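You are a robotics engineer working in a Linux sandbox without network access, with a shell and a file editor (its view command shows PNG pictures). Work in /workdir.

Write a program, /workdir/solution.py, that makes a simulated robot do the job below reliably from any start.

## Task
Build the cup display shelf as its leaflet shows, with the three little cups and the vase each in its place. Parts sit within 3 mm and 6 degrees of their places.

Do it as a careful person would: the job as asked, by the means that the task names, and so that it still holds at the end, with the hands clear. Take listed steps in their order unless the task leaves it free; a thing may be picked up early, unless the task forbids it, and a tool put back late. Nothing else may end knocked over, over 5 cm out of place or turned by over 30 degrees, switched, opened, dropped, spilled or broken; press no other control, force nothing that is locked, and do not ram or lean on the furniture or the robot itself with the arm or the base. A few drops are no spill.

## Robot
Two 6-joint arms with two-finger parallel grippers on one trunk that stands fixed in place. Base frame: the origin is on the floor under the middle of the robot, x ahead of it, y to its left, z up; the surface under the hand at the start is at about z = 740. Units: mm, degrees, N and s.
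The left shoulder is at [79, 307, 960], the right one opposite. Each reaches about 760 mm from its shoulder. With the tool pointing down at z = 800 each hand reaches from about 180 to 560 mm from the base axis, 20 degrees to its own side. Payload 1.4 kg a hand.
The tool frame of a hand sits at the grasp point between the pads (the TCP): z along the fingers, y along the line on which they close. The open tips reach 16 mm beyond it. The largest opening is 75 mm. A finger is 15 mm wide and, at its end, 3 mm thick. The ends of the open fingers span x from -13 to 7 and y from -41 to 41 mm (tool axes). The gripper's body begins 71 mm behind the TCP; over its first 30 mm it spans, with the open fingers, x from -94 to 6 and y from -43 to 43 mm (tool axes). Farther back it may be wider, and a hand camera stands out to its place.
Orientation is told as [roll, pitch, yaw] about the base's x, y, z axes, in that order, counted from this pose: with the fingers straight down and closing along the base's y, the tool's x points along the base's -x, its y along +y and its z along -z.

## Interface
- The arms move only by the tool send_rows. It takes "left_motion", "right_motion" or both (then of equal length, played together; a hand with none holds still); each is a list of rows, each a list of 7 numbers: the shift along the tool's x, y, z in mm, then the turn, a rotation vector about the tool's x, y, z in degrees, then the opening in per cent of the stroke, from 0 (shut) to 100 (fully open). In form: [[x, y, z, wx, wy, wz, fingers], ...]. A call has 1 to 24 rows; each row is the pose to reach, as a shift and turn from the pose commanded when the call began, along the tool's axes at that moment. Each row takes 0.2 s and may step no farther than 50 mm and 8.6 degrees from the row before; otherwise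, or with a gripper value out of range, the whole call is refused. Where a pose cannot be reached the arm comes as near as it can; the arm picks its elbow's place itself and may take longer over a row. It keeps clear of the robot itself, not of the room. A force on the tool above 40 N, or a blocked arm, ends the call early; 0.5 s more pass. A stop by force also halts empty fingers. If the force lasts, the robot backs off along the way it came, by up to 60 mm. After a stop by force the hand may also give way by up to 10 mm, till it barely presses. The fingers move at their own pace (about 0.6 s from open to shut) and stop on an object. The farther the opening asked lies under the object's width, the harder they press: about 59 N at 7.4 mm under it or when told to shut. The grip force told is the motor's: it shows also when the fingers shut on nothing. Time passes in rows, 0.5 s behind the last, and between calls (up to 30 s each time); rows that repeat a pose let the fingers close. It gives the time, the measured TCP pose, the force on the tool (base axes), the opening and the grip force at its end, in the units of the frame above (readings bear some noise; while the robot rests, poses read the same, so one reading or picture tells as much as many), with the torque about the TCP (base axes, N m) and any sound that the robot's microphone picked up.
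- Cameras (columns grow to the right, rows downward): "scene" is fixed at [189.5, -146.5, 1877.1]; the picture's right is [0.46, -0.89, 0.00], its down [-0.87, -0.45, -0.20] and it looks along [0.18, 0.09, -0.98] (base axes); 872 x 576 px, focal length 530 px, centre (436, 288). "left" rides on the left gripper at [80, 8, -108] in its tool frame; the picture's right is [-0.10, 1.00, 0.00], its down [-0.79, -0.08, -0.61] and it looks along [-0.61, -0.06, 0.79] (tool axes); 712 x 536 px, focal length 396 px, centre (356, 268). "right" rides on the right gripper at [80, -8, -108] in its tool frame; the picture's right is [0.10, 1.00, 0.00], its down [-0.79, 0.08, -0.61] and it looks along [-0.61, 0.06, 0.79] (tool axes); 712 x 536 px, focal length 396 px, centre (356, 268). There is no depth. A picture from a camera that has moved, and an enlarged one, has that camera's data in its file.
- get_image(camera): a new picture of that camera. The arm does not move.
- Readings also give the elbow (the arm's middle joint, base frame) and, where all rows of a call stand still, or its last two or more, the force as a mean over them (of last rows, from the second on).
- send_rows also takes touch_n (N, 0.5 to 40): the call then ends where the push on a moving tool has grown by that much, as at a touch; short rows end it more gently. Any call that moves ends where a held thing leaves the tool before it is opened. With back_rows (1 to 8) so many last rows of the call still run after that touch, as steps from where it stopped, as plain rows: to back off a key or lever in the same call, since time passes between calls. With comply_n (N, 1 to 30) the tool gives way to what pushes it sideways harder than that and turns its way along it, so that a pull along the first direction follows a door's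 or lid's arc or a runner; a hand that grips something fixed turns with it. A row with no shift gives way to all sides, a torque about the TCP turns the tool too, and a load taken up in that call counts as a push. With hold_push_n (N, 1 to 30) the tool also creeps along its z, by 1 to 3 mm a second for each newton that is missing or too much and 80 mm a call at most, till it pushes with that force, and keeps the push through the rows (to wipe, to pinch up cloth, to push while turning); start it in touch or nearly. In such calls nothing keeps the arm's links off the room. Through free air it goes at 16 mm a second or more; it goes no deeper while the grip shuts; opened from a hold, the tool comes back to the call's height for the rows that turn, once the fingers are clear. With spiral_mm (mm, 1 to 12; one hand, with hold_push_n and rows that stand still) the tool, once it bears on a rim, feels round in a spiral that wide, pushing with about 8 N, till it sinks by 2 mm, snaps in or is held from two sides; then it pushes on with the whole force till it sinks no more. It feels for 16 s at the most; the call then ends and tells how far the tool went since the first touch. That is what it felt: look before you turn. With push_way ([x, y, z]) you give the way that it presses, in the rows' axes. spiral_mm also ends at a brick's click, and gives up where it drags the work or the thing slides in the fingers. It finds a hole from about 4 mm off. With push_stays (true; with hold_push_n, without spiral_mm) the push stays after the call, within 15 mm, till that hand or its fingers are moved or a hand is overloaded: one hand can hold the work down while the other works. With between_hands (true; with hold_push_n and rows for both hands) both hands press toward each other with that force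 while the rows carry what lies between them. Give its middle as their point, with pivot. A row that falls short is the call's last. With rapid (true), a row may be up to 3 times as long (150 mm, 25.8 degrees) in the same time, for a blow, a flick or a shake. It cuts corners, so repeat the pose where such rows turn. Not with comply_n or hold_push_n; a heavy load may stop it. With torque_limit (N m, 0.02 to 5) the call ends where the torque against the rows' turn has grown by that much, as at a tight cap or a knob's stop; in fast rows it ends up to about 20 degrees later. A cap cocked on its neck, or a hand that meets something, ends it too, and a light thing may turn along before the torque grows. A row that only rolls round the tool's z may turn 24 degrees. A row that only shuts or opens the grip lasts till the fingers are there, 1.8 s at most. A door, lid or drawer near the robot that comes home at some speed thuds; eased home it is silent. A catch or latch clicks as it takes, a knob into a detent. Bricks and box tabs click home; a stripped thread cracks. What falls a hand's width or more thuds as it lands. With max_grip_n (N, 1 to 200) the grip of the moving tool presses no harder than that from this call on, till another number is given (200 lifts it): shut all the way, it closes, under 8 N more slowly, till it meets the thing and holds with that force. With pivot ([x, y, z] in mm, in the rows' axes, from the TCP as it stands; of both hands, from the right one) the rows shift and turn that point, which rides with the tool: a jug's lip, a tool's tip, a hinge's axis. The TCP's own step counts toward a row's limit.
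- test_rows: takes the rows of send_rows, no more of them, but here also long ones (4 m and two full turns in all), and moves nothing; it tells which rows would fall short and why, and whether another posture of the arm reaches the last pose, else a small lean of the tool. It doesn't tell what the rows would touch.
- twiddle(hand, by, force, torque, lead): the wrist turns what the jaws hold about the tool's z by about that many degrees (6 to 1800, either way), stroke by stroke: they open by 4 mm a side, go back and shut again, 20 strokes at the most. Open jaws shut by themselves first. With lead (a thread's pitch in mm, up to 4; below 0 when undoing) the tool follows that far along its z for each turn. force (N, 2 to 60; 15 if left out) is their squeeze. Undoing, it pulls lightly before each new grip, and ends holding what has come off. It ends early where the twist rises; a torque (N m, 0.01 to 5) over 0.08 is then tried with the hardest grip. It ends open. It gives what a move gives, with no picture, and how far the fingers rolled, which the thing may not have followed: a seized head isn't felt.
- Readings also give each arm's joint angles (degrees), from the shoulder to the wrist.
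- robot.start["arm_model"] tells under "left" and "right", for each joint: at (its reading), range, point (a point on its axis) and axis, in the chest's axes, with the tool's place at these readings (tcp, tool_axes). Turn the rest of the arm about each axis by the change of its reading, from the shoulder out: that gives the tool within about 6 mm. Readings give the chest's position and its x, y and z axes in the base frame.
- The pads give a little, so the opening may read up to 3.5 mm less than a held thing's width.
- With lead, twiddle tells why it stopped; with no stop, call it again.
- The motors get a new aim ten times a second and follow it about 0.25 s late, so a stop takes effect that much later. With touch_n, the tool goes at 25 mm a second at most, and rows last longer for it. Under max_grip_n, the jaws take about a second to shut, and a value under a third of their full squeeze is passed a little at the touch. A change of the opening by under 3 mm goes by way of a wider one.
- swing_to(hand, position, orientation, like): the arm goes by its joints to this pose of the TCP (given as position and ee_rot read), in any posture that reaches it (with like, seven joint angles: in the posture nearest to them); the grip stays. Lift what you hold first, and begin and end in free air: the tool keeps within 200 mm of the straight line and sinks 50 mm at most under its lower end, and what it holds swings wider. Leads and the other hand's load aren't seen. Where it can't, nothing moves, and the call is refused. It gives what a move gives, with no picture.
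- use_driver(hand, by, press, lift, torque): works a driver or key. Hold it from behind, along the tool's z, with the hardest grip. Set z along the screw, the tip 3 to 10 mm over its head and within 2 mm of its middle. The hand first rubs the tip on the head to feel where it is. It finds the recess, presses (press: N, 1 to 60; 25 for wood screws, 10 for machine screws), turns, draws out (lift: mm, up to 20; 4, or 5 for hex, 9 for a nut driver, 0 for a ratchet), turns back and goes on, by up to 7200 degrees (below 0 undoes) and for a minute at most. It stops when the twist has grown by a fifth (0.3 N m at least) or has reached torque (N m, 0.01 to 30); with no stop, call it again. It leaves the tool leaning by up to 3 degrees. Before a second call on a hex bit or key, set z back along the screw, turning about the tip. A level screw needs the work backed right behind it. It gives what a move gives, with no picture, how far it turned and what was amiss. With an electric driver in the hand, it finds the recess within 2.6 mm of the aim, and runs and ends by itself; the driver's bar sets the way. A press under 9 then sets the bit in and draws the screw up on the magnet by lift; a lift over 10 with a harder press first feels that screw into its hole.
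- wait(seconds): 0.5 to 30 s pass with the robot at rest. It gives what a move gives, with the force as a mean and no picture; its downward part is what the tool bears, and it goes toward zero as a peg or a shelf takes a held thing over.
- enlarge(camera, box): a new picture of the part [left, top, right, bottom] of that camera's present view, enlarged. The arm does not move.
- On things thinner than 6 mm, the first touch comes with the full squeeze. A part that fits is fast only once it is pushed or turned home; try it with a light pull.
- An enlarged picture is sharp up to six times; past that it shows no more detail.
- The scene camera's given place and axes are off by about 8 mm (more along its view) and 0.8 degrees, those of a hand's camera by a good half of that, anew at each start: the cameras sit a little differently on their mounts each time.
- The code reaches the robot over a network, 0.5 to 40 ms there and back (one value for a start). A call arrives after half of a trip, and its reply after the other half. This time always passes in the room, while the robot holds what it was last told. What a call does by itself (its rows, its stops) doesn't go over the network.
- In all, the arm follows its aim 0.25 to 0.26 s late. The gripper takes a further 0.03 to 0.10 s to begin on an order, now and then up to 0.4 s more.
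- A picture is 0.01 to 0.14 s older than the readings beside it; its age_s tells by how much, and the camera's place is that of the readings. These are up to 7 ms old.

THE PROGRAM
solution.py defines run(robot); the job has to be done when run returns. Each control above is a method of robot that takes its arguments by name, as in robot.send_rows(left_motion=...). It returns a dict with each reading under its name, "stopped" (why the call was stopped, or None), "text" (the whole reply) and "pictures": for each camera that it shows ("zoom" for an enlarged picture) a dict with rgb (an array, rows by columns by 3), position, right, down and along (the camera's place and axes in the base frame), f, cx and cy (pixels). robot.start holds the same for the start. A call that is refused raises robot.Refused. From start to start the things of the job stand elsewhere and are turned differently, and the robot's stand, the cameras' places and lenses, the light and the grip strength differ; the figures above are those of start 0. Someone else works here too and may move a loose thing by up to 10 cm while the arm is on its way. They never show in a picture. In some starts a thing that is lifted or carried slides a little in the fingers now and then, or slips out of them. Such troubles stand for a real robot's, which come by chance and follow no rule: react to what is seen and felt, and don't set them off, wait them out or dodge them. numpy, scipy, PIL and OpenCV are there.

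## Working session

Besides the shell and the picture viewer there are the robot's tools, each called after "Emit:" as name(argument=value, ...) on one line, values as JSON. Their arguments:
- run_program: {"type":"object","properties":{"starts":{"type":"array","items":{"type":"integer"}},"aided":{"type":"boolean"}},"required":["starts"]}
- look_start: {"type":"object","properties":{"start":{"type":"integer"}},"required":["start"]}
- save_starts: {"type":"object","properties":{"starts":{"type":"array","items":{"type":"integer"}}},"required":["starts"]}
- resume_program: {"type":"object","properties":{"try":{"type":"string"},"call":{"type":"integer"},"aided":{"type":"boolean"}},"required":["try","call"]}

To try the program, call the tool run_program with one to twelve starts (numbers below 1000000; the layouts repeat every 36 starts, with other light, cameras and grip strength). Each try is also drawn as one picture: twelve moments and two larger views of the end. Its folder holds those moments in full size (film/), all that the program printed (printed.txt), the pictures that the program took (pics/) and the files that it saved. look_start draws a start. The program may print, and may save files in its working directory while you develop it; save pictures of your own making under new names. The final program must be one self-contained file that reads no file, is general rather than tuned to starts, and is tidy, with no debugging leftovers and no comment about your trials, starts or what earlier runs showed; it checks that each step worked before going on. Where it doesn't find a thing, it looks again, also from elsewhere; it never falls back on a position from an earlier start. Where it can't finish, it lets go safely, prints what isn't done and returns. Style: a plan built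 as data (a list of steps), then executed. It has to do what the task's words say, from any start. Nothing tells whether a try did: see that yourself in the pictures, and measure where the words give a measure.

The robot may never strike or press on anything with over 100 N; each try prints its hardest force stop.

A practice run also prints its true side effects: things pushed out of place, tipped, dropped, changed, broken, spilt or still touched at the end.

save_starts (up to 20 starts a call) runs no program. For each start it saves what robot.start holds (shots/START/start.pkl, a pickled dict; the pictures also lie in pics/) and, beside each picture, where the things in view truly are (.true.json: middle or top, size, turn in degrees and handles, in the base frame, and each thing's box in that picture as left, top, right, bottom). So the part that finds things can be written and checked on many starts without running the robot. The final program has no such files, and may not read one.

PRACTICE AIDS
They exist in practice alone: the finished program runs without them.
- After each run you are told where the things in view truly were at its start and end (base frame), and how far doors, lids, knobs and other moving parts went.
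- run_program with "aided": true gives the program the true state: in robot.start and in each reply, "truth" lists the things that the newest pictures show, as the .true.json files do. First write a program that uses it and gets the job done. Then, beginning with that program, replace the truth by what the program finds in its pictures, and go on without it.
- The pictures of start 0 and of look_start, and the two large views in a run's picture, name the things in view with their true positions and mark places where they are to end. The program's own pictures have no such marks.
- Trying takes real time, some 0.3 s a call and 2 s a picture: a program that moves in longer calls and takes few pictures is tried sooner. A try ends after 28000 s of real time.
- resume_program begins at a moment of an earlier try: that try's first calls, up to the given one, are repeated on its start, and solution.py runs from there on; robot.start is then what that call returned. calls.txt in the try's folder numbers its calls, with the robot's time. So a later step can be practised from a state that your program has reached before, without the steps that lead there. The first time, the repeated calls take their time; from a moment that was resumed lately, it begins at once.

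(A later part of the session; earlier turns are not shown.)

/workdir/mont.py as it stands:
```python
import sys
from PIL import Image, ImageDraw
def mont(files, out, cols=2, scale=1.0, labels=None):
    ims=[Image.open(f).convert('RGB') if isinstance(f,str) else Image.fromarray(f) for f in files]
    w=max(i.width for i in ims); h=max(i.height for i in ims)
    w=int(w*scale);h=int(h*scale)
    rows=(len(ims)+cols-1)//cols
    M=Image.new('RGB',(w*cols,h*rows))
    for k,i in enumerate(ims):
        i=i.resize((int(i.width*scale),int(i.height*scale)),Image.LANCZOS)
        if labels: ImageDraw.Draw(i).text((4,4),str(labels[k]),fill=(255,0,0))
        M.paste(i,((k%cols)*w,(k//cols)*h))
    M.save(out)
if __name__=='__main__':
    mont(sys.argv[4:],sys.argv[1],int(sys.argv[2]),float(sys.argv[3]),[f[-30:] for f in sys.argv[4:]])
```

```bash
cd /workdir && cat src/f_*.py src/g_*.py
```

```text
# ---------------------------------------------------------------- planning grasps and paths

FAR = 60.0
HOVER = 35.0
LIFT = 42.0
TRANSIT_MARGIN = 28.0
EASY = 12.0
JOINT_WEIGHTS = np.array([7.0, 6, 6, 4, 4, 2])


class Obstacles:
    """Everything that a hand has to keep clear of."""

    def __init__(self, world, hand, parts):
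        self.hand, self.floor = hand, world.floor
        self.things = [(p.shape.hull, p.shape.solids, p.pose, 0) for p in parts]
        self.things += [(s, [s], np.eye(4), 6) for s in world.walls + [PLATFORM, POLE]]
        self.corners = np.concatenate([np.zeros((0, 3))] + [moved(p.pose, p.shape.corners) for p in parts])
        other = next(h for h in world.hands if h is not hand)
        self.balls = np.r_[other.balls(), [(*(other.pose() @ (-40, 0, -40, 1))[:3], 80)]]

    def gaps(self, points, radii=0.0):
        """How far each point or ball is from the nearest obstacle."""
        gaps = np.minimum(points[..., 2] - self.floor, FAR + radii)
        low, high = [f(points.reshape(-1, 3), 0) for f in (np.min, np.max)]
        for hull, solids, T, margin in self.things:
            corners = moved(T, hull.corners)
            if np.maximum(corners.min(0) - high, low - corners.max(0)).max() < gaps.max():
                local = moved(inv(T), points)
                near = hull.box_distance(local) - margin < gaps
                if near.any():
                    gaps[near] = np.minimum(gaps[near], np.min([s.distance(local[near]) for s in solids], 0) - margin)
        return gaps - radii

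    def arm_gaps(self, q):
        arm = self.hand.balls(q)[..., 3:, :]
        mutual = length(arm[..., None, :3] - self.balls[:, :3]) - arm[..., None, 3] - self.balls[:, 3]
        return np.minimum(self.gaps(arm[..., :3], arm[..., 3]), mutual.min(-1) - 20).min(-1)

    def gripper_gap(self, tools, width):
        """The least distance of the gripper from any obstacle over these tool poses."""
        gap = self.gaps(moved(tools, gripper_points(width))).min()
        corners = moved(inv(tools), self.corners[length(self.corners - tools[0, :3, 3]) < 170])
        return min([gap] + [s.distance(corners - T[:3, 3]).min(initial=FAR) for s, T in gripper_solids(width)])

    def way_in(self, tool, grasp):
        """The least room for the open gripper on its way to a grasp."""
        backs = np.linspace(0, 1, 5) ** 1.3 * (grasp.depth + HOVER)
        return self.gripper_gap(tool @ shift(0, 0, -backs), grasp.opening)

    def clearances(self, q):
        """The room round the arm, its gripper and its load at each of these readings."""
        points = thinned(gripper_points(self.hand.width), 14)
        if self.hand.part:
            points = np.r_[points, moved(self.hand.carried(), thinned(self.hand.part.shape.skin, 12))]
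        return np.minimum(self.gaps(moved(self.hand.pose(q), points)).min(-1), self.arm_gaps(q))

    def route(self, goal):
        """Postures that lead from the present one to the goal along straight lines of the joints."""
        hand = self.hand
        ends = np.array([hand.q, goal])
        tight = self.clearances(ends)
        places = hand.pose(ends)[:, :3, 3]

        def free(a, b, margin):
            q = np.linspace(a, b, int(length((b - a) * JOINT_WEIGHTS) / 22) + 2)
            away = length(hand.pose(q)[:, None, :3, 3] - places)
            return (self.clearances(q) > (tight - 3 + 0.35 * away).min(1).clip(max=margin)).all()

        if free(*ends, TRANSIT_MARGIN):
            return [goal]
        tools = hand.pose(ends)
        raised = [shift(0, 0, up) @ T @ turn(Y, tilt) for T in tools for up in (40, 90, 150) for tilt in (0, -12, 12)]
        vias = hand.readings(np.array(raised))
        for margin, count in ((TRANSIT_MARGIN, 50), (TRANSIT_MARGIN * 0.7, 150), (TRANSIT_MARGIN * 0.4, 200)):
            share = RANDOM.uniform(-0.1, 1.1, (count, 1))
            extra = ends[0] + share * (ends[1] - ends[0]) + (0, -14, -10, 5, 0, 0) + RANDOM.normal(size=(count, 6)) * 12
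            nodes = np.r_[vias, extra]
            nodes = nodes[room_to_limits(nodes) > 3]
            nodes = np.r_[ends, nodes[self.clearances(nodes) > min(margin, tight.min())]]
            costs, checked = length((nodes[:, None] - nodes) * JOINT_WEIGHTS) + 80, set()
            while len(checked) < 300:
                before = shortest_path(costs, indices=1, return_predecessors=True)[1]
                if before[0] < 0:
                    break
                path = [0]
                while path[-1] != 1:
                    path.append(before[path[-1]])
                for leg in set(zip(path, path[1:])) - checked:
                    checked.add(leg)
                    if not free(*nodes[list(leg)], margin):
                        costs[leg] = costs[leg[::-1]] = np.inf
                        break
                else:
                    return list(nodes[path[1:]])
        return None


class Grasp:
    """The tool's pose in a part's frame and the part's width there.

    opening: that of the fingers on their way in and out; depth: how far back they are clear of the part.
    """

    def __init__(self, pose, width, opening, depth):
        self.pose, self.width, self.opening, self.depth = pose, width, opening, depth

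    def back(self, way):
        return self.pose @ shift(0, 0, -way)


class Grasps:
    """Ways to grip a shape, each with a cost for how poor a hold it gives, and each at all the shape's twins."""
    known = {}

    def __init__(self, shape, grasps, costs):
        self.all, self.costs = grasps, np.array(costs)
        self.poses = shape.twins @ np.array([g.pose for g in grasps])[:, None]
        self.depths = np.array([g.depth for g in grasps])
        outlines = {w: thinned(gripper_points(w), 26) for w in {g.opening for g in grasps}}
        self.outlines = np.array([np.resize(outlines[g.opening], (90, 3)) for g in grasps])

    def one(self, kind, twin):
        grasp = self.all[kind]
        return Grasp(self.poses[kind, twin], grasp.width, grasp.opening, grasp.depth)

    @classmethod
    def of(cls, shape):
        if shape not in cls.known:
            found, taken, backs = [], set(), np.arange(0, 100, 5.0)
            tips = moved(shift(0, 0, -backs), thinned(gripper_points(0), 8))
            for point, axis, width in shape.grips:
                in_slot = isinstance(shape, Board) and axis == X
                opening = min(width + (8.5 if in_slot else 20), 75)
                points = moved(shift(0, 0, -backs[:6:2]), gripper_points(opening))
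                angles = np.arange(130, 235, 5) if in_slot else np.arange(0, 360, 10)
                jaws = shift(*point) @ turn(Z, 90 * (axis == X)) @ turn(Y, angles)
                for T in np.r_[jaws, jaws @ HALF_TURN] @ shift(*-PAD):
                    keys = {tuple(np.rint(twin[:3] * 9.7).ravel()) for twin in shape.twins @ T}
                    own = moved(inv(T), shape.corners)
                    if keys & taken or min(s.distance(own - at[:3, 3]).min() for s, at in gripper_solids(opening)) < 1.8:
                        continue
                    taken |= keys
                    gap = shape.distance(moved(T, points)).min()
                    if gap > 1.8:
                        depth = backs[(shape.hull.distance(moved(T, tips)).min(1) > 5).argmax()]
                        cost = length(point - shape.centre) / 70 + 4 / gap + depth / 80
                        found.append((Grasp(T, width, opening, depth), cost))
            cls.known[shape] = cls(shape, *zip(*found))
        return cls.known[shape]


class Spot:
    """A pose in which a part can rest, with the cost of each hand, kind of grasp and twin there.

    The costs begin as rough figures and are settled one by one, when a plan needs them.
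    onward is the same spot at the time when the part is taken from it again.
    """

    def __init__(self, pose, support=None, entry=0.0, toll=0.0):
        self.pose, self.support, self.entry, self.toll = pose, support, entry, toll
        self.costs = self.posture = self.settled = self.obstacles = self.grasps = None
        self.onward = self

    @staticmethod
    def stages(tools, depths):
        """The tool at the grasp, lifted from it and drawn back from it."""
        return np.stack([tools, shift(0, 0, LIFT) @ tools, tools @ shift(0, 0, -depths - HOVER)], -3)

    def rate(self, obstacles, grasps):
        self.obstacles, self.grasps, tools = obstacles, grasps, self.pose @ grasps.poses
        self.posture = np.full((len(obstacles),) + tools.shape[:2], np.inf)
        self.costs, self.settled = self.posture.copy(), np.zeros(self.posture.shape, bool)
        likely = np.argwhere((moved(tools, PALM.corners)[..., 2].min(-1) > TABLE + 6) & (tools[..., 2, 2] < 0.1))
        for i, near in enumerate(obstacles):
            q = near.hand.readings(self.stages(tools[tuple(likely.T)], grasps.depths[likely[:, 0]]))
            room = room_to_limits(q).min(1)
            (kinds, twins), q, room = likely[room > 3].T, q[room > 3], room[room > 3]
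            if len(kinds):
                tool = tools[kinds, twins]
                tilt, stretch = np.arccos(-tool[:, 2, 2].clip(-1, 1)) / DEG, (-15 - q[:, 0, 2]).clip(0)
                posture = (tilt / 45) ** 2 + (stretch / 26) ** 2 + 3 * np.exp(-room / 6) + grasps.costs[kinds] / 2
                gap = near.gaps(moved(tool, grasps.outlines[kinds])).min(1)
                camera = near.gaps(moved(tool, ARM_BALLS[6][-2:, :3]), ARM_BALLS[6][-2:, 3]).min(1)
                rough = 1 + 5 / gap.clip(0.1) + 15 / camera.clip(0.1)
                self.posture[i, kinds, twins] = posture
                self.costs[i, kinds, twins] = np.where((gap > 2) & (camera > 7), posture + rough, np.inf)
        return self

    def best(self, hand, kind):
        return hand, kind, self.costs[hand, kind].argmin()

    def settle(self, way):
        obstacles, grasp = self.obstacles[way[0]], self.grasps.one(*way[1:])
        tool = self.pose @ grasp.pose
        self.costs[way], self.settled[way] = np.inf, True
        gap = obstacles.way_in(tool, grasp)
        if gap > 2:
            lifted = obstacles.gripper_gap(shift(0, 0, np.array([14, 28, LIFT])) @ tool, grasp.width)
            arm = obstacles.arm_gaps(obstacles.hand.readings(self.stages(tool, grasp.depth))).min()
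            if lifted > 3 and arm > 7:
                self.costs[way] = self.posture[way] + 5 / gap + 8 / lifted + 15 / arm


class Leg:
    """One carry: a hand takes the part with a grasp, and sets it down at a spot as one of its twins."""

    def __init__(self, hand, kind, start, spot):
        grasps = start.grasps
        self.hand, self.spot = start.obstacles[hand].hand, spot
        self.grasp = grasps.one(*start.best(hand, kind)[1:])
        self.twin = grasps.poses[spot.best(hand, kind)[1:]] @ inv(self.grasp.pose)


def cheapest_chain(*layers):
    """The cheapest way through one spot of each layer: its cost and its legs."""
    while True:
        spent, leaving, arriving = np.zeros((1, 1, 1)), [], []
        for here, there in zip(layers, layers[1:]):
            leaving.append(np.array([spot.onward.costs for spot in here]).min(-1) + spent)
            arriving.append(np.array([spot.costs + spot.toll for spot in there]).min(-1) + leaving[-1].min(0))
            spent = arriving[-1].min((1, 2), keepdims=True)
        if not np.isfinite(spent.min()):
            return None
        chain, to = [], spent.argmin()
        for k in reversed(range(len(leaving))):
            hand, kind = np.unravel_index(arriving[k][to].argmin(), arriving[k][to].shape)
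            start = leaving[k][:, hand, kind].argmin()
            chain.insert(0, (hand, kind, layers[k][start].onward, layers[k + 1][to]))
            to = start
        ways = [(spot, spot.best(hand, kind)) for hand, kind, *spots in chain for spot in spots]
        if all(spot.settled[way] for spot, way in ways):
            return spent.min(), [Leg(*link) for link in chain]
        for spot, way in ways:
            if not spot.settled[way]:
                spot.settle(way)


def stations(world, part, others):
    """Spots where a part may be put down, to be gripped anew."""
    shape, holder, spots = part.shape, world.holder, []
    obstacles = Obstacles(world, world.hands[0], others)
    obstacles.floor = 0
    if shape.tenon and holder.found:
        for x, y in HOLDER_SLOTS:
            pose = holder.pose @ shift(x, y, HOLDER.top)
            if obstacles.gaps(moved(pose, np.array([[0, 0, 20.0]])))[0] > 12:
                spots.append(Spot(pose, holder, TENON, toll=3))
    places = grid(np.arange(230, 600, 12), np.arange(-520, 520, 15), [0])
    bare = (world.bare > 0.6 * world.seen) | (world.seen == 0) & (world.kit_area.distance(CELLS) < 0)
    for rest in shape.rests(True)[isinstance(shape, Upright):]:
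        round_ = shape.profile is not None and abs(rest[2, 2]) > 0.9
        wishes = grid((270, 350, 430), range(-420, 421, 70)) if round_ else grid((290, 420), range(-360, 361, 144))
        for yaw in range(0, 1 if round_ else 360 if rest[2, 2] < 0.9 else 180, 30):
            poses = shift(*places.T) @ turn(Z, yaw) @ rest
            points = moved(poses, np.r_[thinned(shape.skin, 20), shape.hull.corners[::max(len(shape.hull.corners) // 8, 1)]])
            under = np.rint((points[..., :2] - CELLS[0, :2]) / CELL).astype(int)
            fine = bare[(under[..., 0] * CELL_COLUMNS + under[..., 1]).clip(0, len(CELLS) - 1)].mean(1) > 0.85
            if fine.any():
                poses, room = poses[fine], obstacles.gaps(points[fine]).min(1)
                merits = room - length(poses[:, :2, 3] - wishes[:, None]) / 3 - 1e3 * (room < 9)
                spots += [Spot(poses[i], toll=3 + 25 / room[i]) for i in set(merits.argmax(1)) if room[i] >= 9]
    return spots


def plan_transfer(world, part, goal, others, later=None):
    """How to bring a part to the goal spot among the others: its cost and its legs, by way of stations if need be.

    With later, the part goes to a station now, and on to the goal only when those things stand round it.
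    """
    if part.hand:
        held = copy.copy(part.hand.grasp)
        held.pose = inv(part.hand.carried())
        hands, grasps = [part.hand], Grasps(part.shape, [held], [0])
    else:
        hands, grasps = world.hands, Grasps.of(part.shape)

    def rated(spots, things):
        obstacles = [Obstacles(world, hand, things) for hand in hands]
        return [spot.rate(obstacles, grasps) for spot in spots]

    start = rated([Spot(part.pose, part.support)], others)
    if part.hand:
        start[0].costs[:], start[0].settled[:] = 0, True
    goals = rated([goal], later or others)
    best = None if later else cheapest_chain(start, goals)
    if best is None or (best[0] > EASY and not part.hand):
        stops = last = rated(stations(world, part, others), others)
        if not stops or part.hand:
            return cheapest_chain(start, stops) if stops else best
        if later:
            last = [copy.copy(spot) for spot in stops]
            for spot, onward in zip(last, rated([Spot(spot.pose) for spot in stops], later)):
                spot.onward = onward
        best = min(best, cheapest_chain(start, last, goals), key=cost_of) or cheapest_chain(start, stops, last, goals)
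    return best


def cost_of(plan):
    return plan[0] if plan else np.inf


def viewpoint(world, hand, target, distance, used=()):
    """The cost and the readings of a good posture for looking at a point, away from the camera places used."""
    bearing, slope, far, roll, up, aside = RANDOM.normal((0, 60, 0, 180, -10, 0), (60, 14, 0.2, 40, 9, 9), (6000, 6)).T
    cameras = shift(*target) @ turn(Z, bearing - 90) @ turn(X, -90 - slope) @ shift(0, 0, -distance * np.exp(far))
    cameras = cameras @ turn(Z, roll) @ turn(X, up) @ turn(Y, aside)
    q = hand.readings(cameras @ inv(hand.mount.value))
    costs = ((slope - 60) / 15) ** 2 + (5 * far) ** 2 + ((up + 9) / 9) ** 2 + (aside / 12) ** 2 + (bearing / 90) ** 2
    costs += np.nan_to_num((q[:, [0, 4, 5]] / (45, 35, 80)) ** 2).sum(1)
    for place in used:
        costs += 6 * np.exp(-length(cameras[:, :3, 3] - place) / (0.3 * distance))
    obstacles = Obstacles(world, hand, world.standing())
    order = np.argsort(costs)
    for batch in np.array_split(order[room_to_limits(q[order]) > 5], 25):
        for i in batch[obstacles.clearances(q[batch]) > 35] if len(batch) else ():
            return costs[i], q[i]
    return np.inf, None


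# ---------------------------------------------------------------- moving an arm

FRICTION = np.array([0.37, 0.3, 0.8, 0.72, 0.65, 0.59])
FRICTION_BY_REACH = np.array([0, 0.0028, 0, 0, 0, 0])
LEAST_MOVE = np.array([0.07, 0.04, 0.04, 0.04, 0.13, 0.2])
JOINT_GROUPS = grid(*[(0, 1)] * 4)[:, [0, 1, 1, 1, 2, 3]] > 0
GROUP_SCATTER = JOINT_GROUPS @ np.square([0.45, 0.4, 0.4, 0.4, 0.3, 0.2])


class Setback(Exception):
    """Something did not go as planned; the step is taken up anew from what is seen."""


class Arm:
    """Drives a hand.  Its joints stick within a degree or so of their aim, so the aim leads by that much."""

    def __init__(self, robot, world, hand):
        self.robot, self.world, self.hand = robot, world, hand
        self.aim, self.opening = hand.q.copy(), 75.0
        self.droop, self.friction = np.array([0, 0.15, 0.25, -0.08, 0, 0]), FRICTION.copy()

    def send(self, path, **options):
        """Aims at these readings, one after the other."""
        side, path = self.hand.side, np.r_[[self.aim], path - self.droop]
        poses = tool_pose(side, path)
        steps = between(poses[:-1], poses[1:])
        counts = np.maximum(length(steps[:, :3]) / 45, length(steps[:, 3:]) / 7.2).astype(int) + 1
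        path = np.concatenate([np.linspace(a, b, n + 1)[1:] for a, b, n in zip(path, path[1:], counts)])
        for aims in np.array_split(path, (len(path) + 23) // 24):
            rows = between(tool_pose(side, self.aim), tool_pose(side, aims))
            rows = np.c_[rows, np.full(len(rows), self.opening / 0.75)]
            reply = self.robot.send_rows(**{self.hand.name + '_motion': rows.tolist()}, **options)
            self.world.read(reply)
            self.aim = aims[-1]
            if reply['stopped']:
                self.anchor(reply)
                raise Setback(reply['stopped'])

    def anchor(self, reply):
        """After a stop the aim is not known, so it is set to where the arm is."""
        name = self.hand.name
        self.aim = self.hand.q.copy()
        with contextlib.suppress(self.robot.Refused):
            self.world.read(self.robot.swing_to(hand=name, position=reply[name + '_position'],
                                                orientation=reply[name + '_ee_rot'], like=reply[name + '_joint angles']))

    def led(self, path):
        """The aims that make the joints follow a path of readings."""
        hand = self.hand
        moving = np.ptp(path, axis=0) > LEAST_MOVE
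        reach = length(frames(hand.side, path[1:])[4][:, :2, 3] - hand.shoulder[:2, 3])
        lead = np.sign(np.diff(path, axis=0)) * (self.friction + FRICTION_BY_REACH * reach[:, None])
        return np.where(moving, path[1:] + lead, path[0])

    def follow(self, paths, free=True):
        """Goes along paths of readings; in free air it also learns how far the joints lag and droop."""
        aims, last = np.concatenate([self.led(path)[[*range(len(path) - 1), -1]] for path in paths]), paths[-1]
        self.send(np.r_[aims, aims[-1:], last[-1:]])
        if free:
            way = np.sign(last[-1] - last[-2]) * (np.ptp(last, axis=0) > LEAST_MOVE)
            short = 0.1 * (last[-1] - self.hand.q).clip(-0.5, 0.5) * np.abs(way)
            self.friction, self.droop = self.friction + short * way, self.droop - short

    def travel(self, goal):
        """Goes to these readings along a path that keeps clear of everything."""
        vias = Obstacles(self.world, self.hand, self.world.standing()).route(goal)
        if vias is None:
            raise Setback('no free path')
        legs = []
        for a, b in zip([self.hand.q] + vias, vias):
            share = np.linspace(0, 1, int(length((b - a) * JOINT_WEIGHTS) / 28) + 4)[:, None]
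            legs.append(a + (b - a) * (share - 0.12 * np.sin(2 * np.pi * share)))
        self.follow(legs)

    def readings(self, tools):
        q = self.hand.readings(tools)
        if room_to_limits(np.atleast_2d(q)).min() < 0.5:
            raise Setback('out of reach')
        return q

    def slide(self, tool, free=True):
        """Goes straight to a pose of the tool."""
        start = self.hand.pose()
        way = between(start, tool)
        shares = np.linspace(0, 1, int(max(length(way[:3]) / 5, length(way[3:]) / 2)) + 3)
        shares = shares - 0.1 * np.sin(2 * np.pi * shares)
        self.follow([self.readings(np.array([start @ motion(way * share) for share in shares]))], free)

    def ease(self, tool, within, points, free=True):
        """Brings points that ride with the tool close to where they are at this pose.

        Each move of a joint scatters a little, so only the joints that are worth it are moved again.
        """
        hand, goal = self.hand, self.readings(tool)
        if length((hand.pose() - tool)[:3, 3]) > 5:
            self.slide(tool, free)
        for _ in range(4):
            options = np.where(JOINT_GROUPS, goal, hand.q)
            misses = length((moved(hand.pose(options), points) - moved(tool, points)) * (1, 1, 0.45)).max(1)
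            best = (misses ** 2 + GROUP_SCATTER).argmin()
            if misses[0] < within or best == 0:
                return
            self.follow([np.linspace(hand.q, options[best], 3)], free)

    def jaws(self, opening, **options):
        self.opening = opening
        self.send(np.array([self.aim + self.droop] * 2), **options)
```

```bash
cd /workdir && cat src/h_*.py tail.py dev.py lg.sh ed.py
```

```text
# ---------------------------------------------------------------- the job

class Step:
    """Puts a part on one that is in place, so far along it, or a board on two uprights."""

    def __init__(self, name, shape, on, at=0.0, glaze=None):
        self.name, self.shape, self.on, self.at, self.glaze = name, shape, on, at, glaze

    def goal(self, placed):
        under = [placed[name] for name in self.on]
        if len(under) == 1:
            pose = under[0].pose @ shift(self.at, 0, under[0].shape.top)
        else:
            level = placed['plinth'].pose
            a, b = [(inv(level) @ p.pose @ (0, 0, p.shape.high, 1))[:3] for p in under]
            pose = level @ shift(*(a + b) / 2) @ turn(Z, np.arctan2(b[1] - a[1], b[0] - a[0]) / DEG)
        return Spot(pose, placed['plinth'], 0 if self.shape.profile is not None else TENON)


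PLAN = [
    Step('low left upright', SHORT, on=['plinth'], at=-115),
    Step('low middle upright', SHORT, on=['plinth'], at=20),
    Step('tall right upright', TALL, on=['plinth'], at=115),
    Step('green cup', CUP, on=['plinth'], at=-47.5, glaze='green'),
    Step('vase', VASE, on=['plinth'], at=67.5),
    Step('four-slot board', FOUR_SLOT, on=['low left upright', 'low middle upright']),
    Step('blue cup', CUP, on=['four-slot board'], glaze='blue'),
    Step('tall left upright', TALL, on=['four-slot board'], at=-42.5),
    Step('second middle upright', SHORT, on=['four-slot board'], at=42.5),
    Step('three-slot board', THREE_SLOT, on=['second middle upright', 'tall right upright']),
    Step('top upright', SHORT, on=['three-slot board']),
    Step('top board', TOP_BOARD, on=['tall left upright', 'top upright']),
    Step('white cup', CUP, on=['top board'], glaze='white'),
    Step('left crest', CREST, on=['top board'], at=-95.5),
    Step('right crest', CREST, on=['top board'], at=95.5),
]

SURVEY = [(330, 400), (560, 380), (560, 90), (330, 90)]
PARKED = np.array([60.0, -10, 10, -15, 0, 0])
FEELING = [(0, 0), (0, 0), (1.3, 0), (-1.3, 0), (0, 1.3), (0, -1.3)]
TRIES = 9


class Imagined:
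    """A part where it will be."""

    def __init__(self, shape, pose):
        self.shape, self.pose = shape, pose


class Builder:
    def __init__(self, robot):
        self.robot, self.world = robot, World(robot.start)
        self.arms = {hand: Arm(robot, self.world, hand) for hand in self.world.hands}
        self.placed = {'plinth': self.world.plinth}

    # ------------------------------------------------------------ looking

    def look(self, hand=None):
        world, name = self.world, hand.name if hand else 'scene'
        view = View(world, self.robot.get_image(camera=name)['pictures'][name], hand)
        if hand and hand.width > 70 and not world.kit_area:
            world.find_camera(view)
        world.study(view)
        world.detect_missing(view)
        world.map_table(view)
        return view

    def look_at(self, target, distance, used, hands=None):
        """Looks at a point with a free hand, from a place that differs from the ones used."""
        hands = hands or [hand for hand in self.world.hands if not hand.part]
        (_, q), hand = min(((viewpoint(self.world, hand, target, distance, used), hand) for hand in hands),
                           key=lambda choice: choice[0][0] + 2 * self.parked(choice[1]))
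        if q is not None:
            used.append((hand.pose(q) @ hand.mount.value)[:3, 3])
            with contextlib.suppress(Setback):
                self.go(hand, q, 75)
                self.look(hand)

    def survey(self):
        world, used = self.world, []
        for hand in world.hands:
            self.park(hand)
        self.look()
        for hand in world.hands:
            for x, y in SURVEY:
                self.look_at((x, y * hand.side, TABLE), 420, used, [hand])
        if any(part.found for part in world.parts):
            world.find_walls()
        self.search(world.parts)

    def search(self, parts, near=None):
        """Looks round a place and then over the whole table, till these parts are found."""
        used = []
        targets = [((*near[:2], TABLE), far) for far in (330, 260, 400)] if near is not None else []
        targets += [((x, y, TABLE), far) for far in (300, 380) for y in (-450, -270, -90, 90, 270, 450) for x in (320, 540)]
        for target, far in targets:
            if not all(part.found for part in parts):
                self.look_at(target, far, used)

    def sighted(self, part):
        """Whether a part shows where it is believed to be, if need be from other sides."""
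        used = []
        for far in (230, 280, 200):
            if part.found and not part.shown():
                self.look_at(part.middle, far, used)
        return part.shown()

    # ------------------------------------------------------------ moving

    def parked(self, hand):
        return np.abs(hand.q - PARKED * (hand.side, 1, 1, 1, 1, 1)).max() < 5

    def park(self, hand):
        if not self.parked(hand):
            self.arms[hand].travel(PARKED * (hand.side, 1, 1, 1, 1, 1))

    def go(self, hand, q, opening=None):
        """Takes a hand through free air, once the other has made way."""
        for other in self.world.hands:
            if other is not hand:
                self.park(other)
        if opening:
            self.arms[hand].opening = opening
        self.arms[hand].travel(q)

    def approach(self, part, leg):
        """Brings the open fingers up to a part, and sees that it still lies there with room round it."""
        world, hand, grasp, planned = self.world, leg.hand, leg.grasp, part.pose
        arm = self.arms[hand]
        self.go(hand, arm.readings(planned @ grasp.back(grasp.depth + HOVER)), grasp.opening)
        for near in (False, True):
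            if near:
                arm.slide(part.pose @ grasp.back(grasp.depth))
            self.look(hand)
            change = between(planned, part.pose)
            same = part.shown() and length(change[:3]) < 12 and length(change[3:]) < 8
            if not same or Obstacles(world, hand, world.standing(part)).way_in(part.pose @ grasp.pose, grasp) < 1:
                if near:
                    arm.slide(hand.pose() @ shift(0, 0, -HOVER))
                if not self.sighted(part):
                    world.lose(part)
                raise Setback('there is no room round it' if same else 'it does not lie as it did')

    def pick(self, part, leg):
        world, hand, grasp = self.world, leg.hand, leg.grasp
        arm, tool, pads = self.arms[hand], part.pose @ grasp.pose, PAD + grid([0], (-20, 20), [0])
        arm.ease(part.pose @ grasp.back(grasp.depth), 1.0, pads)
        arm.slide(tool, free=False)
        if length(between(tool, hand.pose())[:3]) < 8:
            arm.ease(tool, 1.3, pads, free=False)
        trouble = 'the fingers do not get round it'
        if length(between(tool, hand.pose())[:3]) < 4.5:
            arm.jaws(0, max_grip_n=part.shape.squeeze)
            trouble = None if -4.5 < hand.width - grasp.width < 2.5 else f'the fingers shut at {hand.width:.0f} mm'
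        if trouble:
            self.back_off(hand, grasp)
            world.shake(world.base_of(part), 3, 2)
            raise Setback(trouble)
        world.take(hand, part, grasp)
        self.lift(hand, LIFT)
        self.inspect(hand)

    def lift(self, hand, height):
        """Raises a hand, at first by little, so that tenons come straight out of their slots."""
        start = hand.pose()
        if hand.part.shape.tenon or isinstance(hand.part.shape, Board):
            self.arms[hand].slide(shift(0, 0, 13) @ start, free=False)
        self.arms[hand].slide(shift(0, 0, height) @ start, free=False)

    def back_off(self, hand, grasp):
        """Opens the fingers and draws them off a part."""
        arm = self.arms[hand]
        arm.jaws(grasp.opening, max_grip_n=200)
        arm.slide(hand.pose() @ shift(0, 0, -grasp.depth - HOVER), free=False)

    def inspect(self, hand):
        """Sees how the part lies in the fingers, in which it may have slid."""
        part = hand.part
        if hand.width < 0.5 * hand.grasp.width:
            self.world.lose(part)
            raise Setback('it has slipped out')
        hand.grip.loosen([0.25, 0.05, 0.25, 0.1, 0.5, 0.1])
        self.look(hand)

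    def put(self, part, leg, goal):
        """Sets the held part down at a spot; goal() tells that spot's pose as it is known at the time."""
        world, hand, spot, feet = self.world, part.hand, leg.spot, part.shape.feet
        arm = self.arms[hand]

        def tool(up, aside=(0, 0)):
            return shift(0, 0, up) @ goal() @ shift(*aside, 0) @ leg.twin @ inv(hand.carried())

        def miss():
            """How far the part's feet lie off to the side at most, and how high they are on average."""
            off = moved(part.pose @ inv(leg.twin), feet) - moved(goal(), feet)
            return length(off[:, :2]).max(), off[:, 2].mean()

        def line_up(up):
            for _ in range(5):
                arm.ease(tool(up), 0.6, moved(hand.carried() @ inv(leg.twin), feet))
                self.inspect(hand)
                if miss()[0] < (0.95 if spot.support else 4) and abs(miss()[1] - up) < 3:
                    break

        def press(up, aside=(0, 0)):
            arm.slide(tool(up, aside), free=False)
            if spot.support:
                world.shake(spot.support, 0.3, 0.15)
            return miss()[1]

        self.go(hand, arm.readings(tool(LIFT)))
        self.inspect(hand)
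        for aside in FEELING:
            line_up(spot.entry + 4.5)
            if not spot.entry or any(press(spot.entry - deep, aside) < spot.entry - 3 for deep in (6, 7.5)):
                break
        else:
            self.lift(hand, LIFT - spot.entry)
            raise Setback('it does not go in')
        for deep in (2.5, 5, 8):
            press(-deep)
            self.inspect(hand)
            if miss()[1] < 1.0:
                break
        if miss()[1] > 3:
            self.lift(hand, LIFT - miss()[1])
            raise Setback('it does not go home')
        if spot.entry:
            world.leave(part, spot.support, goal(), SEATED)
        else:
            turned = part.shape.profile is not None and abs(goal()[2, 2]) > 0.9
            level = shift(*(part.pose @ inv(leg.twin) - goal())[:2, 3], 0) @ goal()
            world.leave(part, spot.support, level, [1, 1, 0.1, 0.1, 0.1, 0] if turned else [1, 1, 0.5, 0.7, 0.7, 1.5])
        self.back_off(hand, hand.grasp)
        self.look(hand)

    # ------------------------------------------------------------ the steps

    def candidates(self, step):
        if step.glaze:
            return [self.world.cup(step.glaze)]
        parts = [p for p in self.world.parts if p.shape is step.shape and not p.built]
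        return [p for p in parts if p.hand] or parts

    def transfer(self, step, part, leg, final=False):
        """Carries out one leg of a plan."""
        support = leg.spot.support
        local = inv(support.pose) @ leg.spot.pose if support else leg.spot.pose

        def goal():
            return step.goal(self.placed).pose if final else support.pose @ local if support else local

        if not part.hand:
            self.approach(part, leg)
            if part not in self.candidates(step):
                raise Setback('from near by it has another colour')
            self.pick(part, leg)
        self.put(part, leg, goal)
        if not self.sighted(part):
            self.world.lose(part)
            raise Setback('it has not stayed where it was put')

    def think_ahead(self):
        """Plays the steps through in the mind, and fetches now whatever the growing shelf would shut in."""
        world = self.world
        placed, later = dict(self.placed), world.standing()
        for step in PLAN:
            goal = step.goal(placed)
            parts = [p for p in self.candidates(step) if p in later]
            if parts:
                plans = {p: plan_transfer(world, p, goal, [t for t in later if t is not p]) for p in parts}
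                part = min(parts, key=lambda p: cost_of(plans[p]))
                later.remove(part)
                for _ in range(4):
                    early = cost_of(plans[part]) > EASY and plan_transfer(world, part, goal, world.standing(part), later)
                    if cost_of(early) >= cost_of(plans[part]) - 1:
                        break
                    try:
                        self.transfer(step, part, early[1][0])
                    except Setback as setback:
                        self.recover(step, setback)
                    plans[part] = plan_transfer(world, part, goal, later)
            placed[step.name] = Imagined(step.shape, goal.pose)
            later.append(placed[step.name])

    def in_place(self, step, part):
        off = between(step.goal(self.placed).pose, part.pose)
        return length(off[:3]) < 2 and length(off[3:5]) < 4 and (abs(off[5]) < 4 or step.shape.profile is not None)

    def recover(self, step, setback):
        print(f'{step.name}: {setback}')
        for hand in self.world.hands:
            if hand.part and hand.width < 0.5 * hand.grasp.width:
                self.world.lose(hand.part)
        for part in self.world.parts:
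            if not part.found and part.support is None:
                self.search([part], part.middle)

    def do(self, step):
        """Carries out a step; tells whether its part is seen in its place."""
        world = self.world
        for _ in range(TRIES):
            try:
                goal = step.goal(self.placed)
                plans = {p: plan_transfer(world, p, goal, world.standing(p)) for p in self.candidates(step) if p.found}
                part = min(plans, key=lambda p: cost_of(plans[p]), default=None)
                if not part or not plans[part]:
                    raise Setback('no way to grip it' if part else 'it is not to be seen')
                for leg in plans[part][1]:
                    self.transfer(step, part, leg, leg.spot is goal)
                if self.in_place(step, part):
                    part.built, self.placed[step.name] = True, part
                    return True
            except Setback as setback:
                self.recover(step, setback)
        return False

    def finish(self):
        for hand in self.world.hands:
            with contextlib.suppress(Setback):
                self.park(hand)


def run(robot):
    builder = Builder(robot)
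    builder.survey()
    builder.think_ahead()
    for step in PLAN:
        if not builder.do(step):
            break
    builder.finish()
    missing = [step.name for step in PLAN if step.name not in builder.placed]
    print('Not done: ' + ', '.join(missing) if missing else 'The shelf is built.')


# ======== development only
import pickle, time, os, sys, json, io, traceback
_LOG = open('log.txt', 'w', buffering=1); _T0 = time.time(); _S = dict(calls=0, looks=0, time=0.0)
np.set_printoptions(precision=2, suppress=True, linewidth=200)
_SHAPES = dict(PLINTH=PLINTH, HOLDER=HOLDER, SHORT=SHORT, TALL=TALL, CREST=CREST, FOUR_SLOT=FOUR_SLOT, THREE_SLOT=THREE_SLOT, TOP_BOARD=TOP_BOARD, CUP=CUP, VASE=VASE)
_CLASSES = {k: v for k, v in globals().items() if isinstance(v, type) and v.__module__ == __name__}
def log(*a): print('[%4.0f c%d t%.0f]' % (time.time() - _T0, _S['calls'], _S['time']), *a, file=_LOG)
class _P(pickle.Pickler):
    def persistent_id(self, o):
        if isinstance(o, Shape): return next(k for k, v in _SHAPES.items() if v is o)
        if isinstance(o, type) and _CLASSES.get(o.__name__) is o: return o.__name__
        if isinstance(o, _Robot): return 'ROBOT'
def _dump(o, f):
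    with open(f, 'wb') as h: _P(h).dump(o)
def _load(f, robot):
    u = pickle.Unpickler(open(f, 'rb')); u.persistent_load = lambda k: robot if k == 'ROBOT' else globals()[k]; return u.load()
class _Robot:
    def __init__(s, r): s.r = r; s.start = r.start; s.Refused = r.Refused
    def __getattr__(s, n):
        def f(**k):
            _S['calls'] += 1
            try: rep = getattr(s.r, n)(**k)
            except s.Refused as e: log('REFUSED', n, e); raise
            _S['time'] = rep.get('time', _S['time']); _S['last'] = rep
            if n == 'get_image': _S['pic'] = rep['pictures'][k['camera']]
            else:
                more = [l for l in rep['text'].split('\n') if not l.startswith(('left_', 'right_', 'chest', 'time')) and 'joints allow a turn' not in l and l.strip()]
                if rep.get('stopped') or n != 'send_rows' or any(l not in _S.setdefault('seen', set()) or 'ound' in l for l in more): log('REPLY', n, rep.get('stopped'), '|'.join(more)[:400]); _S.setdefault('seen', set()).update(more)
            return rep
        return f
def _overlay(view):
    img = view.picture.rgb.copy(); C = view.camera()[0]
    for p in view.world.parts:
        if not p.found or p.last_fit is None: continue
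        s = view.sight([p]); T = inv(C) @ p.pose; pts, w, _ = s.samples(T)
        if not len(pts): continue
        uv, n, _ = s.project(T, pts, w); o, st = view.picture.nearest_edge(uv, n, 2.)
        col = (0, 255, 0) if p.last_fit.good else (255, 0, 0)
        for u, a, b in zip(uv, o, st): cv2.circle(img, (int(u[0] * 16), int(u[1] * 16)), 10, col if abs(a) < 1.2 and b > .3 else (255, 0, 255), -1, cv2.LINE_AA, 4)
    return img
def _wrap(cls, name, before=None, after=None):
    f = getattr(cls, name)
    def g(self, *a, **k):
        x = before(self, *a, **k) if before else None
        r = f(self, *a, **k)
        if after: after(self, x, r, *a, **k)
        return r
    setattr(cls, name, g)
def _short(p): return p.name.replace(' upright', '').replace('-slot board', '').replace(' board', '') + str(_S['b'].world.parts.index(p))
def _look0(b, hand=None):
    _S['looks'] += 1; _dump((b.world, hand), 'looks/%03d.pkl' % _S['looks'])
    return {p: (p.found, p.pose) for p in b.world.parts}
def _look1(b, was, view, hand=None):
    n = _S['looks']; d = dict(_S['pic']); cv2.imwrite('looks/%03d.png' % n, d.pop('rgb')[..., ::-1]); pickle.dump(d, open('looks/%03d.cam' % n, 'wb'))
    cv2.imwrite('looks/%03d.jpg' % n, _overlay(view)[..., ::-1]); out = []
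    for p in b.world.parts:
        f = p.last_fit; d = length(was[p][1][:3, 3] - p.pose[:3, 3])
        if was[p][0] != p.found: out.append(('+' if p.found else 'LOST:') + _short(p) + str(p.pose[:3, 3].round().astype(int)))
        elif f is not None and (p.hand or not f.good or d > 3 or p is _S.get('part')): out.append('%s%s(%.2f n%d s%.1f d%.1f)' % ('' if f.good else '!', _short(p), f.match, f.count, f.surprise, d))
    log('look', n, hand.name if hand else 'scene', '%d good' % sum(p.shown() for p in b.world.parts), *out)
_wrap(Builder, 'look', _look0, _look1)
def _moved(tag):
    def after(arm, q0, r, goal, *a, **k):
        q0, c0 = q0; a = ['x%d' % (_S['calls'] - c0)]
        h = arm.hand; T = goal if goal.ndim == 2 else h.pose(goal); q = h.readings(T); e = between(T, h.pose())
        log('  ', tag, h.name[0], *a, *k, 'way %.0f' % length(h.pose(q0)[:3, 3] - T[:3, 3]), 'err', (h.pose() - T)[:3, 3].round(1), '%.1fdeg' % length(e[3:]), 'dq', h.q - q, 'F', _S['last'].get(h.name + '_wrist_force'), 'w%.1f' % h.width)
        print(json.dumps([tag, h.name, list(a), list(k), *[x.round(3).tolist() for x in (q0, q, h.q, arm.aim)], h.part.name if h.part else None]), file=_MOV)
    return after
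_MOV = open('moves.txt', 'w', buffering=1)
for _n in ('travel', 'slide', 'ease'): _wrap(Arm, _n, lambda arm, *a, **k: (arm.hand.q.copy(), _S['calls']), _moved(_n))
_wrap(Arm, 'jaws', None, lambda arm, x, r, o, **k: log('   jaws', o, 'w%.1f' % arm.hand.width, 'N', _S['last'][arm.hand.name + '_gripper_force']))
def _tr0(b, step, part, leg, final=False):
    h, g, s = leg.hand, leg.grasp, leg.spot; _S['part'] = part; tl = lambda T: np.degrees(np.arccos(-T[2, 2])); A, B = part.pose @ g.pose, s.pose @ leg.twin @ g.pose
    log('TRANSFER', _short(part), h.name, 'w%.0f depth %.0f tilt %.0f>%.0f' % (g.width, g.depth, tl(A), tl(B)), part.pose[:3, 3].round(), '->', s.pose[:3, 3].round(), 'GOAL' if final else 'station', 'q', h.readings(A).round(), h.readings(B).round())
_wrap(Builder, 'transfer', _tr0)
_wrap(Builder, 'recover', lambda b, step, e: log('SETBACK', step.name, e))
def _snap(b, tag):
    _dump((b, tag, {k: _S[k] for k in ('calls', 'time')}), 'snap_%d.pkl' % _S['calls']); log('=====', tag, 'snapshot at call', _S['calls'])
_wrap(Builder, 'do', lambda b, step: _snap(b, step.name))
_wrap(Builder, 'think_ahead', lambda b: _snap(b, 'think'))
def _init1(b, x, r, robot): _S['b'] = b
_wrap(Builder, '__init__', None, _init1)
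_run = run
def run(robot):
    os.makedirs('looks', exist_ok=True); robot = _Robot(robot); cfg = json.load(open('/workdir/dev.json'))
    try:
        if cfg.get('resume'):
            b, tag, st = _load(cfg['resume'], robot); _S.update(st); _S['b'] = b
            if tag == 'think': b.think_ahead()
            for step in PLAN:
                if step.name not in b.placed and not b.do(step) or step.name == cfg.get('until'): break
            b.finish()
        elif cfg.get('survey'):
            b = Builder(robot); b.survey(); _snap(b, 'think')
            print('missing', [p.name for p in b.world.parts if not p.found])
        elif cfg.get('until'):
            del PLAN[[s.name for s in PLAN].index(cfg['until']) + 1:]; _run(robot)
        else: _run(robot)
    except Exception:
        log(traceback.format_exc()); print('CRASH')
    finally:
        b = _S['b']; _snap(b, 'end')
        for p in b.world.parts: log('end', _short(p), p.found, p.built, p.middle.round(1), (inv(b.world.plinth.pose) @ p.pose)[:3, 3].round(1) if p.built else '')
"""offline helpers"""
import core as c, numpy as np, cv2, json, pickle, glob
from mont import mont
np.set_printoptions(precision=2,suppress=True,linewidth=220)
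NAMES={'shelf plinth':'plinth','short upright':'short upright','tall upright':'tall upright','four-slot board':'four-slot board','three-slot board':'three-slot board','long top board':'top board','end crest':'crest','thimble cup':'cup','little vase':'vase','slotted parts holder':'holder'}
SH=dict(c.KIT)
def truth(n):
    out={}
    for cam in ('scene','left','right'):
        for t in json.load(open(f'/workdir/shots/{n}/pics/000_{cam}.true.json'))['things']:
            if t['name'] in NAMES:
                s=SH[NAMES[t['name']]]; z=756 if isinstance(s,c.Upright) else 740+s.tenon
                out[t['name'],tuple(t['centre'])]=(NAMES[t['name']],c.shift(*t['centre'][:2],z)@c.turn(c.Z,t['yaw']))
    P=[p for p in out.values() if p[0]!='holder']
    U=[T for s,T in P if s=='tall upright']; R=U[0].copy(); R[:3,3]=np.mean([T[:3,3] for T in U],0)
    S=np.mean([T[:3,3] for s,T in P if s=='short upright'],0)
    if (c.inv(R)@[*S,1])[1]>0: R=R@c.HALF_TURN
    return P+[('holder',R@c.shift(50,-40,-16))]
def overlay(view,m=c):
    img=view.picture.rgb.copy(); C=view.camera()[0]
    for p in view.world.parts:
        if not p.found: continue
        s=view.sight([p]); T=m.inv(C)@p.pose; pts,w,_=s.samples(T)
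        if not len(pts): continue
        uv,n,_=s.project(T,pts,w); o,st=view.picture.nearest_edge(uv,n,2.)
        col=(0,255,0) if p.last_fit is not None and p.last_fit.good else (255,0,0)
        for u,a,b in zip(uv,o,st): cv2.circle(img,(int(u[0]*16),int(u[1]*16)),10,col if abs(a)<1.2 and b>.3 else (255,0,255),-1,cv2.LINE_AA,4)
    return img
def load(f):
    u=pickle.Unpickler(open(f,'rb')); u.persistent_load=lambda k: None if k=='ROBOT' else getattr(c,k); return u.load()
def pic(run,n):
    d=pickle.load(open(f'{run}/looks/{n:03d}.cam','rb')); d['rgb']=np.ascontiguousarray(cv2.imread(f'{run}/looks/{n:03d}.png')[...,::-1]); return d
def view_of(run,n):
    w,h=load(f'{run}/looks/{n:03d}.pkl'); return c.View(w,pic(run,n),h)
def fake(hands):
    r={}
    for h in hands:
        T=c.tool_pose(h.side,h.q)@c.inv(c.DOWN)
        r[h.name+'_position']=T[:3,3]; r[h.name+'_ee_rot']=c.Rotation.from_matrix(T[:3,:3]).as_euler('xyz',degrees=True); r[h.name+'_grip_width']=h.width
    return r
def short(w,p): return p.name.replace(' upright', '').replace('-slot board', '').replace(' board', '') + str(w.parts.index(p))
def compare(w,n):
    T=truth(n); out=[]
    for p in w.parts:
        if p.support: continue
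        if not p.found: out.append('MISSING '+short(w,p)); continue
        cand=[t for s,t in T if s==p.name]
        if not cand: out.append(short(w,p)+'?'); continue
        e=min((c.between(t,p.pose) for t in cand),key=lambda e:c.length(e[:2]))
        t=min(cand,key=lambda t:c.length((t-p.pose)[:2,3]))
        yaw=e[5] if p is w.plinth or p is w.holder else (e[5]+90)%180-90
        out.append('%s(%.0f %.0f %.1f%s)'%(short(w,p),*(p.pose-t)[:3,3],'' if p.shape.profile is not None else ' %.1fd'%yaw))
    return out
#!/bin/bash
# lg.sh run start "step pattern" nlines
sed -n "/===== $3/,\$p" runs/$1_start$2/log.txt | head -${4:-40} | tail -n +${5:-1} | sed -E 's/^\[ *[0-9]+ (c[0-9]+) t[0-9]+\]/\1/; s/ F \[[^]]*\]//; s/ +/ /g' | cut -c1-170
def sub(f,a,b,n=1):
    import glob
    f=glob.glob('/workdir/src/'+f+'_*.py')[0] if len(f)==1 else f
    s=open(f).read(); assert s.count(a)>=1,(f,a); assert n==0 or s.count(a)==n,(f,a,s.count(a)); open(f,'w').write(s.replace(a,b))
```

```bash
cd /workdir && cp -r src src_bak2 && cat t17.py && ls runs | tail -12 && ls runs/015_start4 && cat mont.py
```

```text
from dev import *
from core import *
import time,sys,os
def setup(n):
    st=pickle.load(open(f'shots/{n}/start.pkl','rb')); TR=truth(n); w=World(st)
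    for s,T in TR:
        p=next(p for p in w.parts if p.name==s and not p.found); p.guess.value=T; p.found=True
    w.seen[:]=1; w.bare[:]=CELLS[:,0]<max(p.middle[0] for p in w.parts if p.found)+55; w.find_walls(); w.bare[(CELLS[:,0]<w.kit_area.corners[:,0].min()-10)|(CELLS[:,1]>470)]=0
    for h in w.hands: h.q=np.array([60*h.side,-10,10,-15,0,0.])
    return w
class Ghost:
    def __init__(s,a,b): s.shape,s.pose=a,b
tl=lambda T:np.degrees(np.arccos(-T[2,2]))
def show(plan): return '%.0f'%plan[0]+''.join('[%s w%.0f t%.0f q%.0f]'%(l.hand.name[0],l.grasp.width,tl(T),l.hand.readings(T)[2]) for l in plan[1] for T in [l.spot.pose@l.twin@l.grasp.pose])
if __name__=='__main__':
  for n in map(int,sys.argv[1:]):
    w=setup(n); placed={'plinth':w.plinth}; out=[]; t0=time.time(); later=w.standing()
    for st in PLAN:
        goal=st.goal(placed); c=[p for p in later if p.shape is st.shape and isinstance(p,Part)]
        if st.glaze: c=c[:1]
        if not c: out.append(st.name+':missing'); continue
        t=time.time(); plan,p=min([(plan_transfer(w,p,goal,[x for x in later if x is not p]),p) for p in c],key=lambda x:cost_of(x[0]))
        later.remove(p); txt=st.name.replace('upright','').replace(' ','')[:7]+' '+(show(plan) if plan else 'none')
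        if cost_of(plan)>EASY:
            e=plan_transfer(w,p,goal,w.standing(p),later)
            if cost_of(e)<cost_of(plan)-1:
                txt+=' EARLY '+show(e)+str(e[1][-2].spot.pose[:2,3].round()); p.guess.value=e[1][-2].spot.pose
            elif not plan: txt+=' FAIL!!!'
        t=time.time()-t
        if cost_of(plan)>float(os.environ.get('C',10)) or t>8: out.append(txt+('(%.0fs)'%t if t>5 else ''))
        placed[st.name]=Ghost(p.shape,goal.pose); later.append(placed[st.name])
    print(n,'%.0fs'%(time.time()-t0),' | '.join(out),flush=True)
011_start3
012_start3
012_start4
013_start3
013_start4
014_start4
015_start0
015_start3
015_start4
015_start5
015_start6
015_start7
calls.txt
film
film.png
log.txt
looks
moves.txt
pics
printed.txt
snap_115.pkl
snap_117.pkl
snap_23.pkl
snap_50.pkl
snap_87.pkl
solution.py
import sys
from PIL import Image, ImageDraw
def mont(files, out, cols=2, scale=1.0, labels=None):
    ims=[Image.open(f).convert('RGB') if isinstance(f,str) else Image.fromarray(f) for f in files]
    w=max(i.width for i in ims); h=max(i.height for i in ims)
    w=int(w*scale);h=int(h*scale)
    rows=(len(ims)+cols-1)//cols
    M=Image.new('RGB',(w*cols,h*rows))
    for k,i in enumerate(ims):
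        i=i.resize((int(i.width*scale),int(i.height*scale)),Image.LANCZOS)
        if labels: ImageDraw.Draw(i).text((4,4),str(labels[k]),fill=(255,0,0))
        M.paste(i,((k%cols)*w,(k//cols)*h))
    M.save(out)
if __name__=='__main__':
    mont(sys.argv[4:],sys.argv[1],int(sys.argv[2]),float(sys.argv[3]),[f[-30:] for f in sys.argv[4:]])
```

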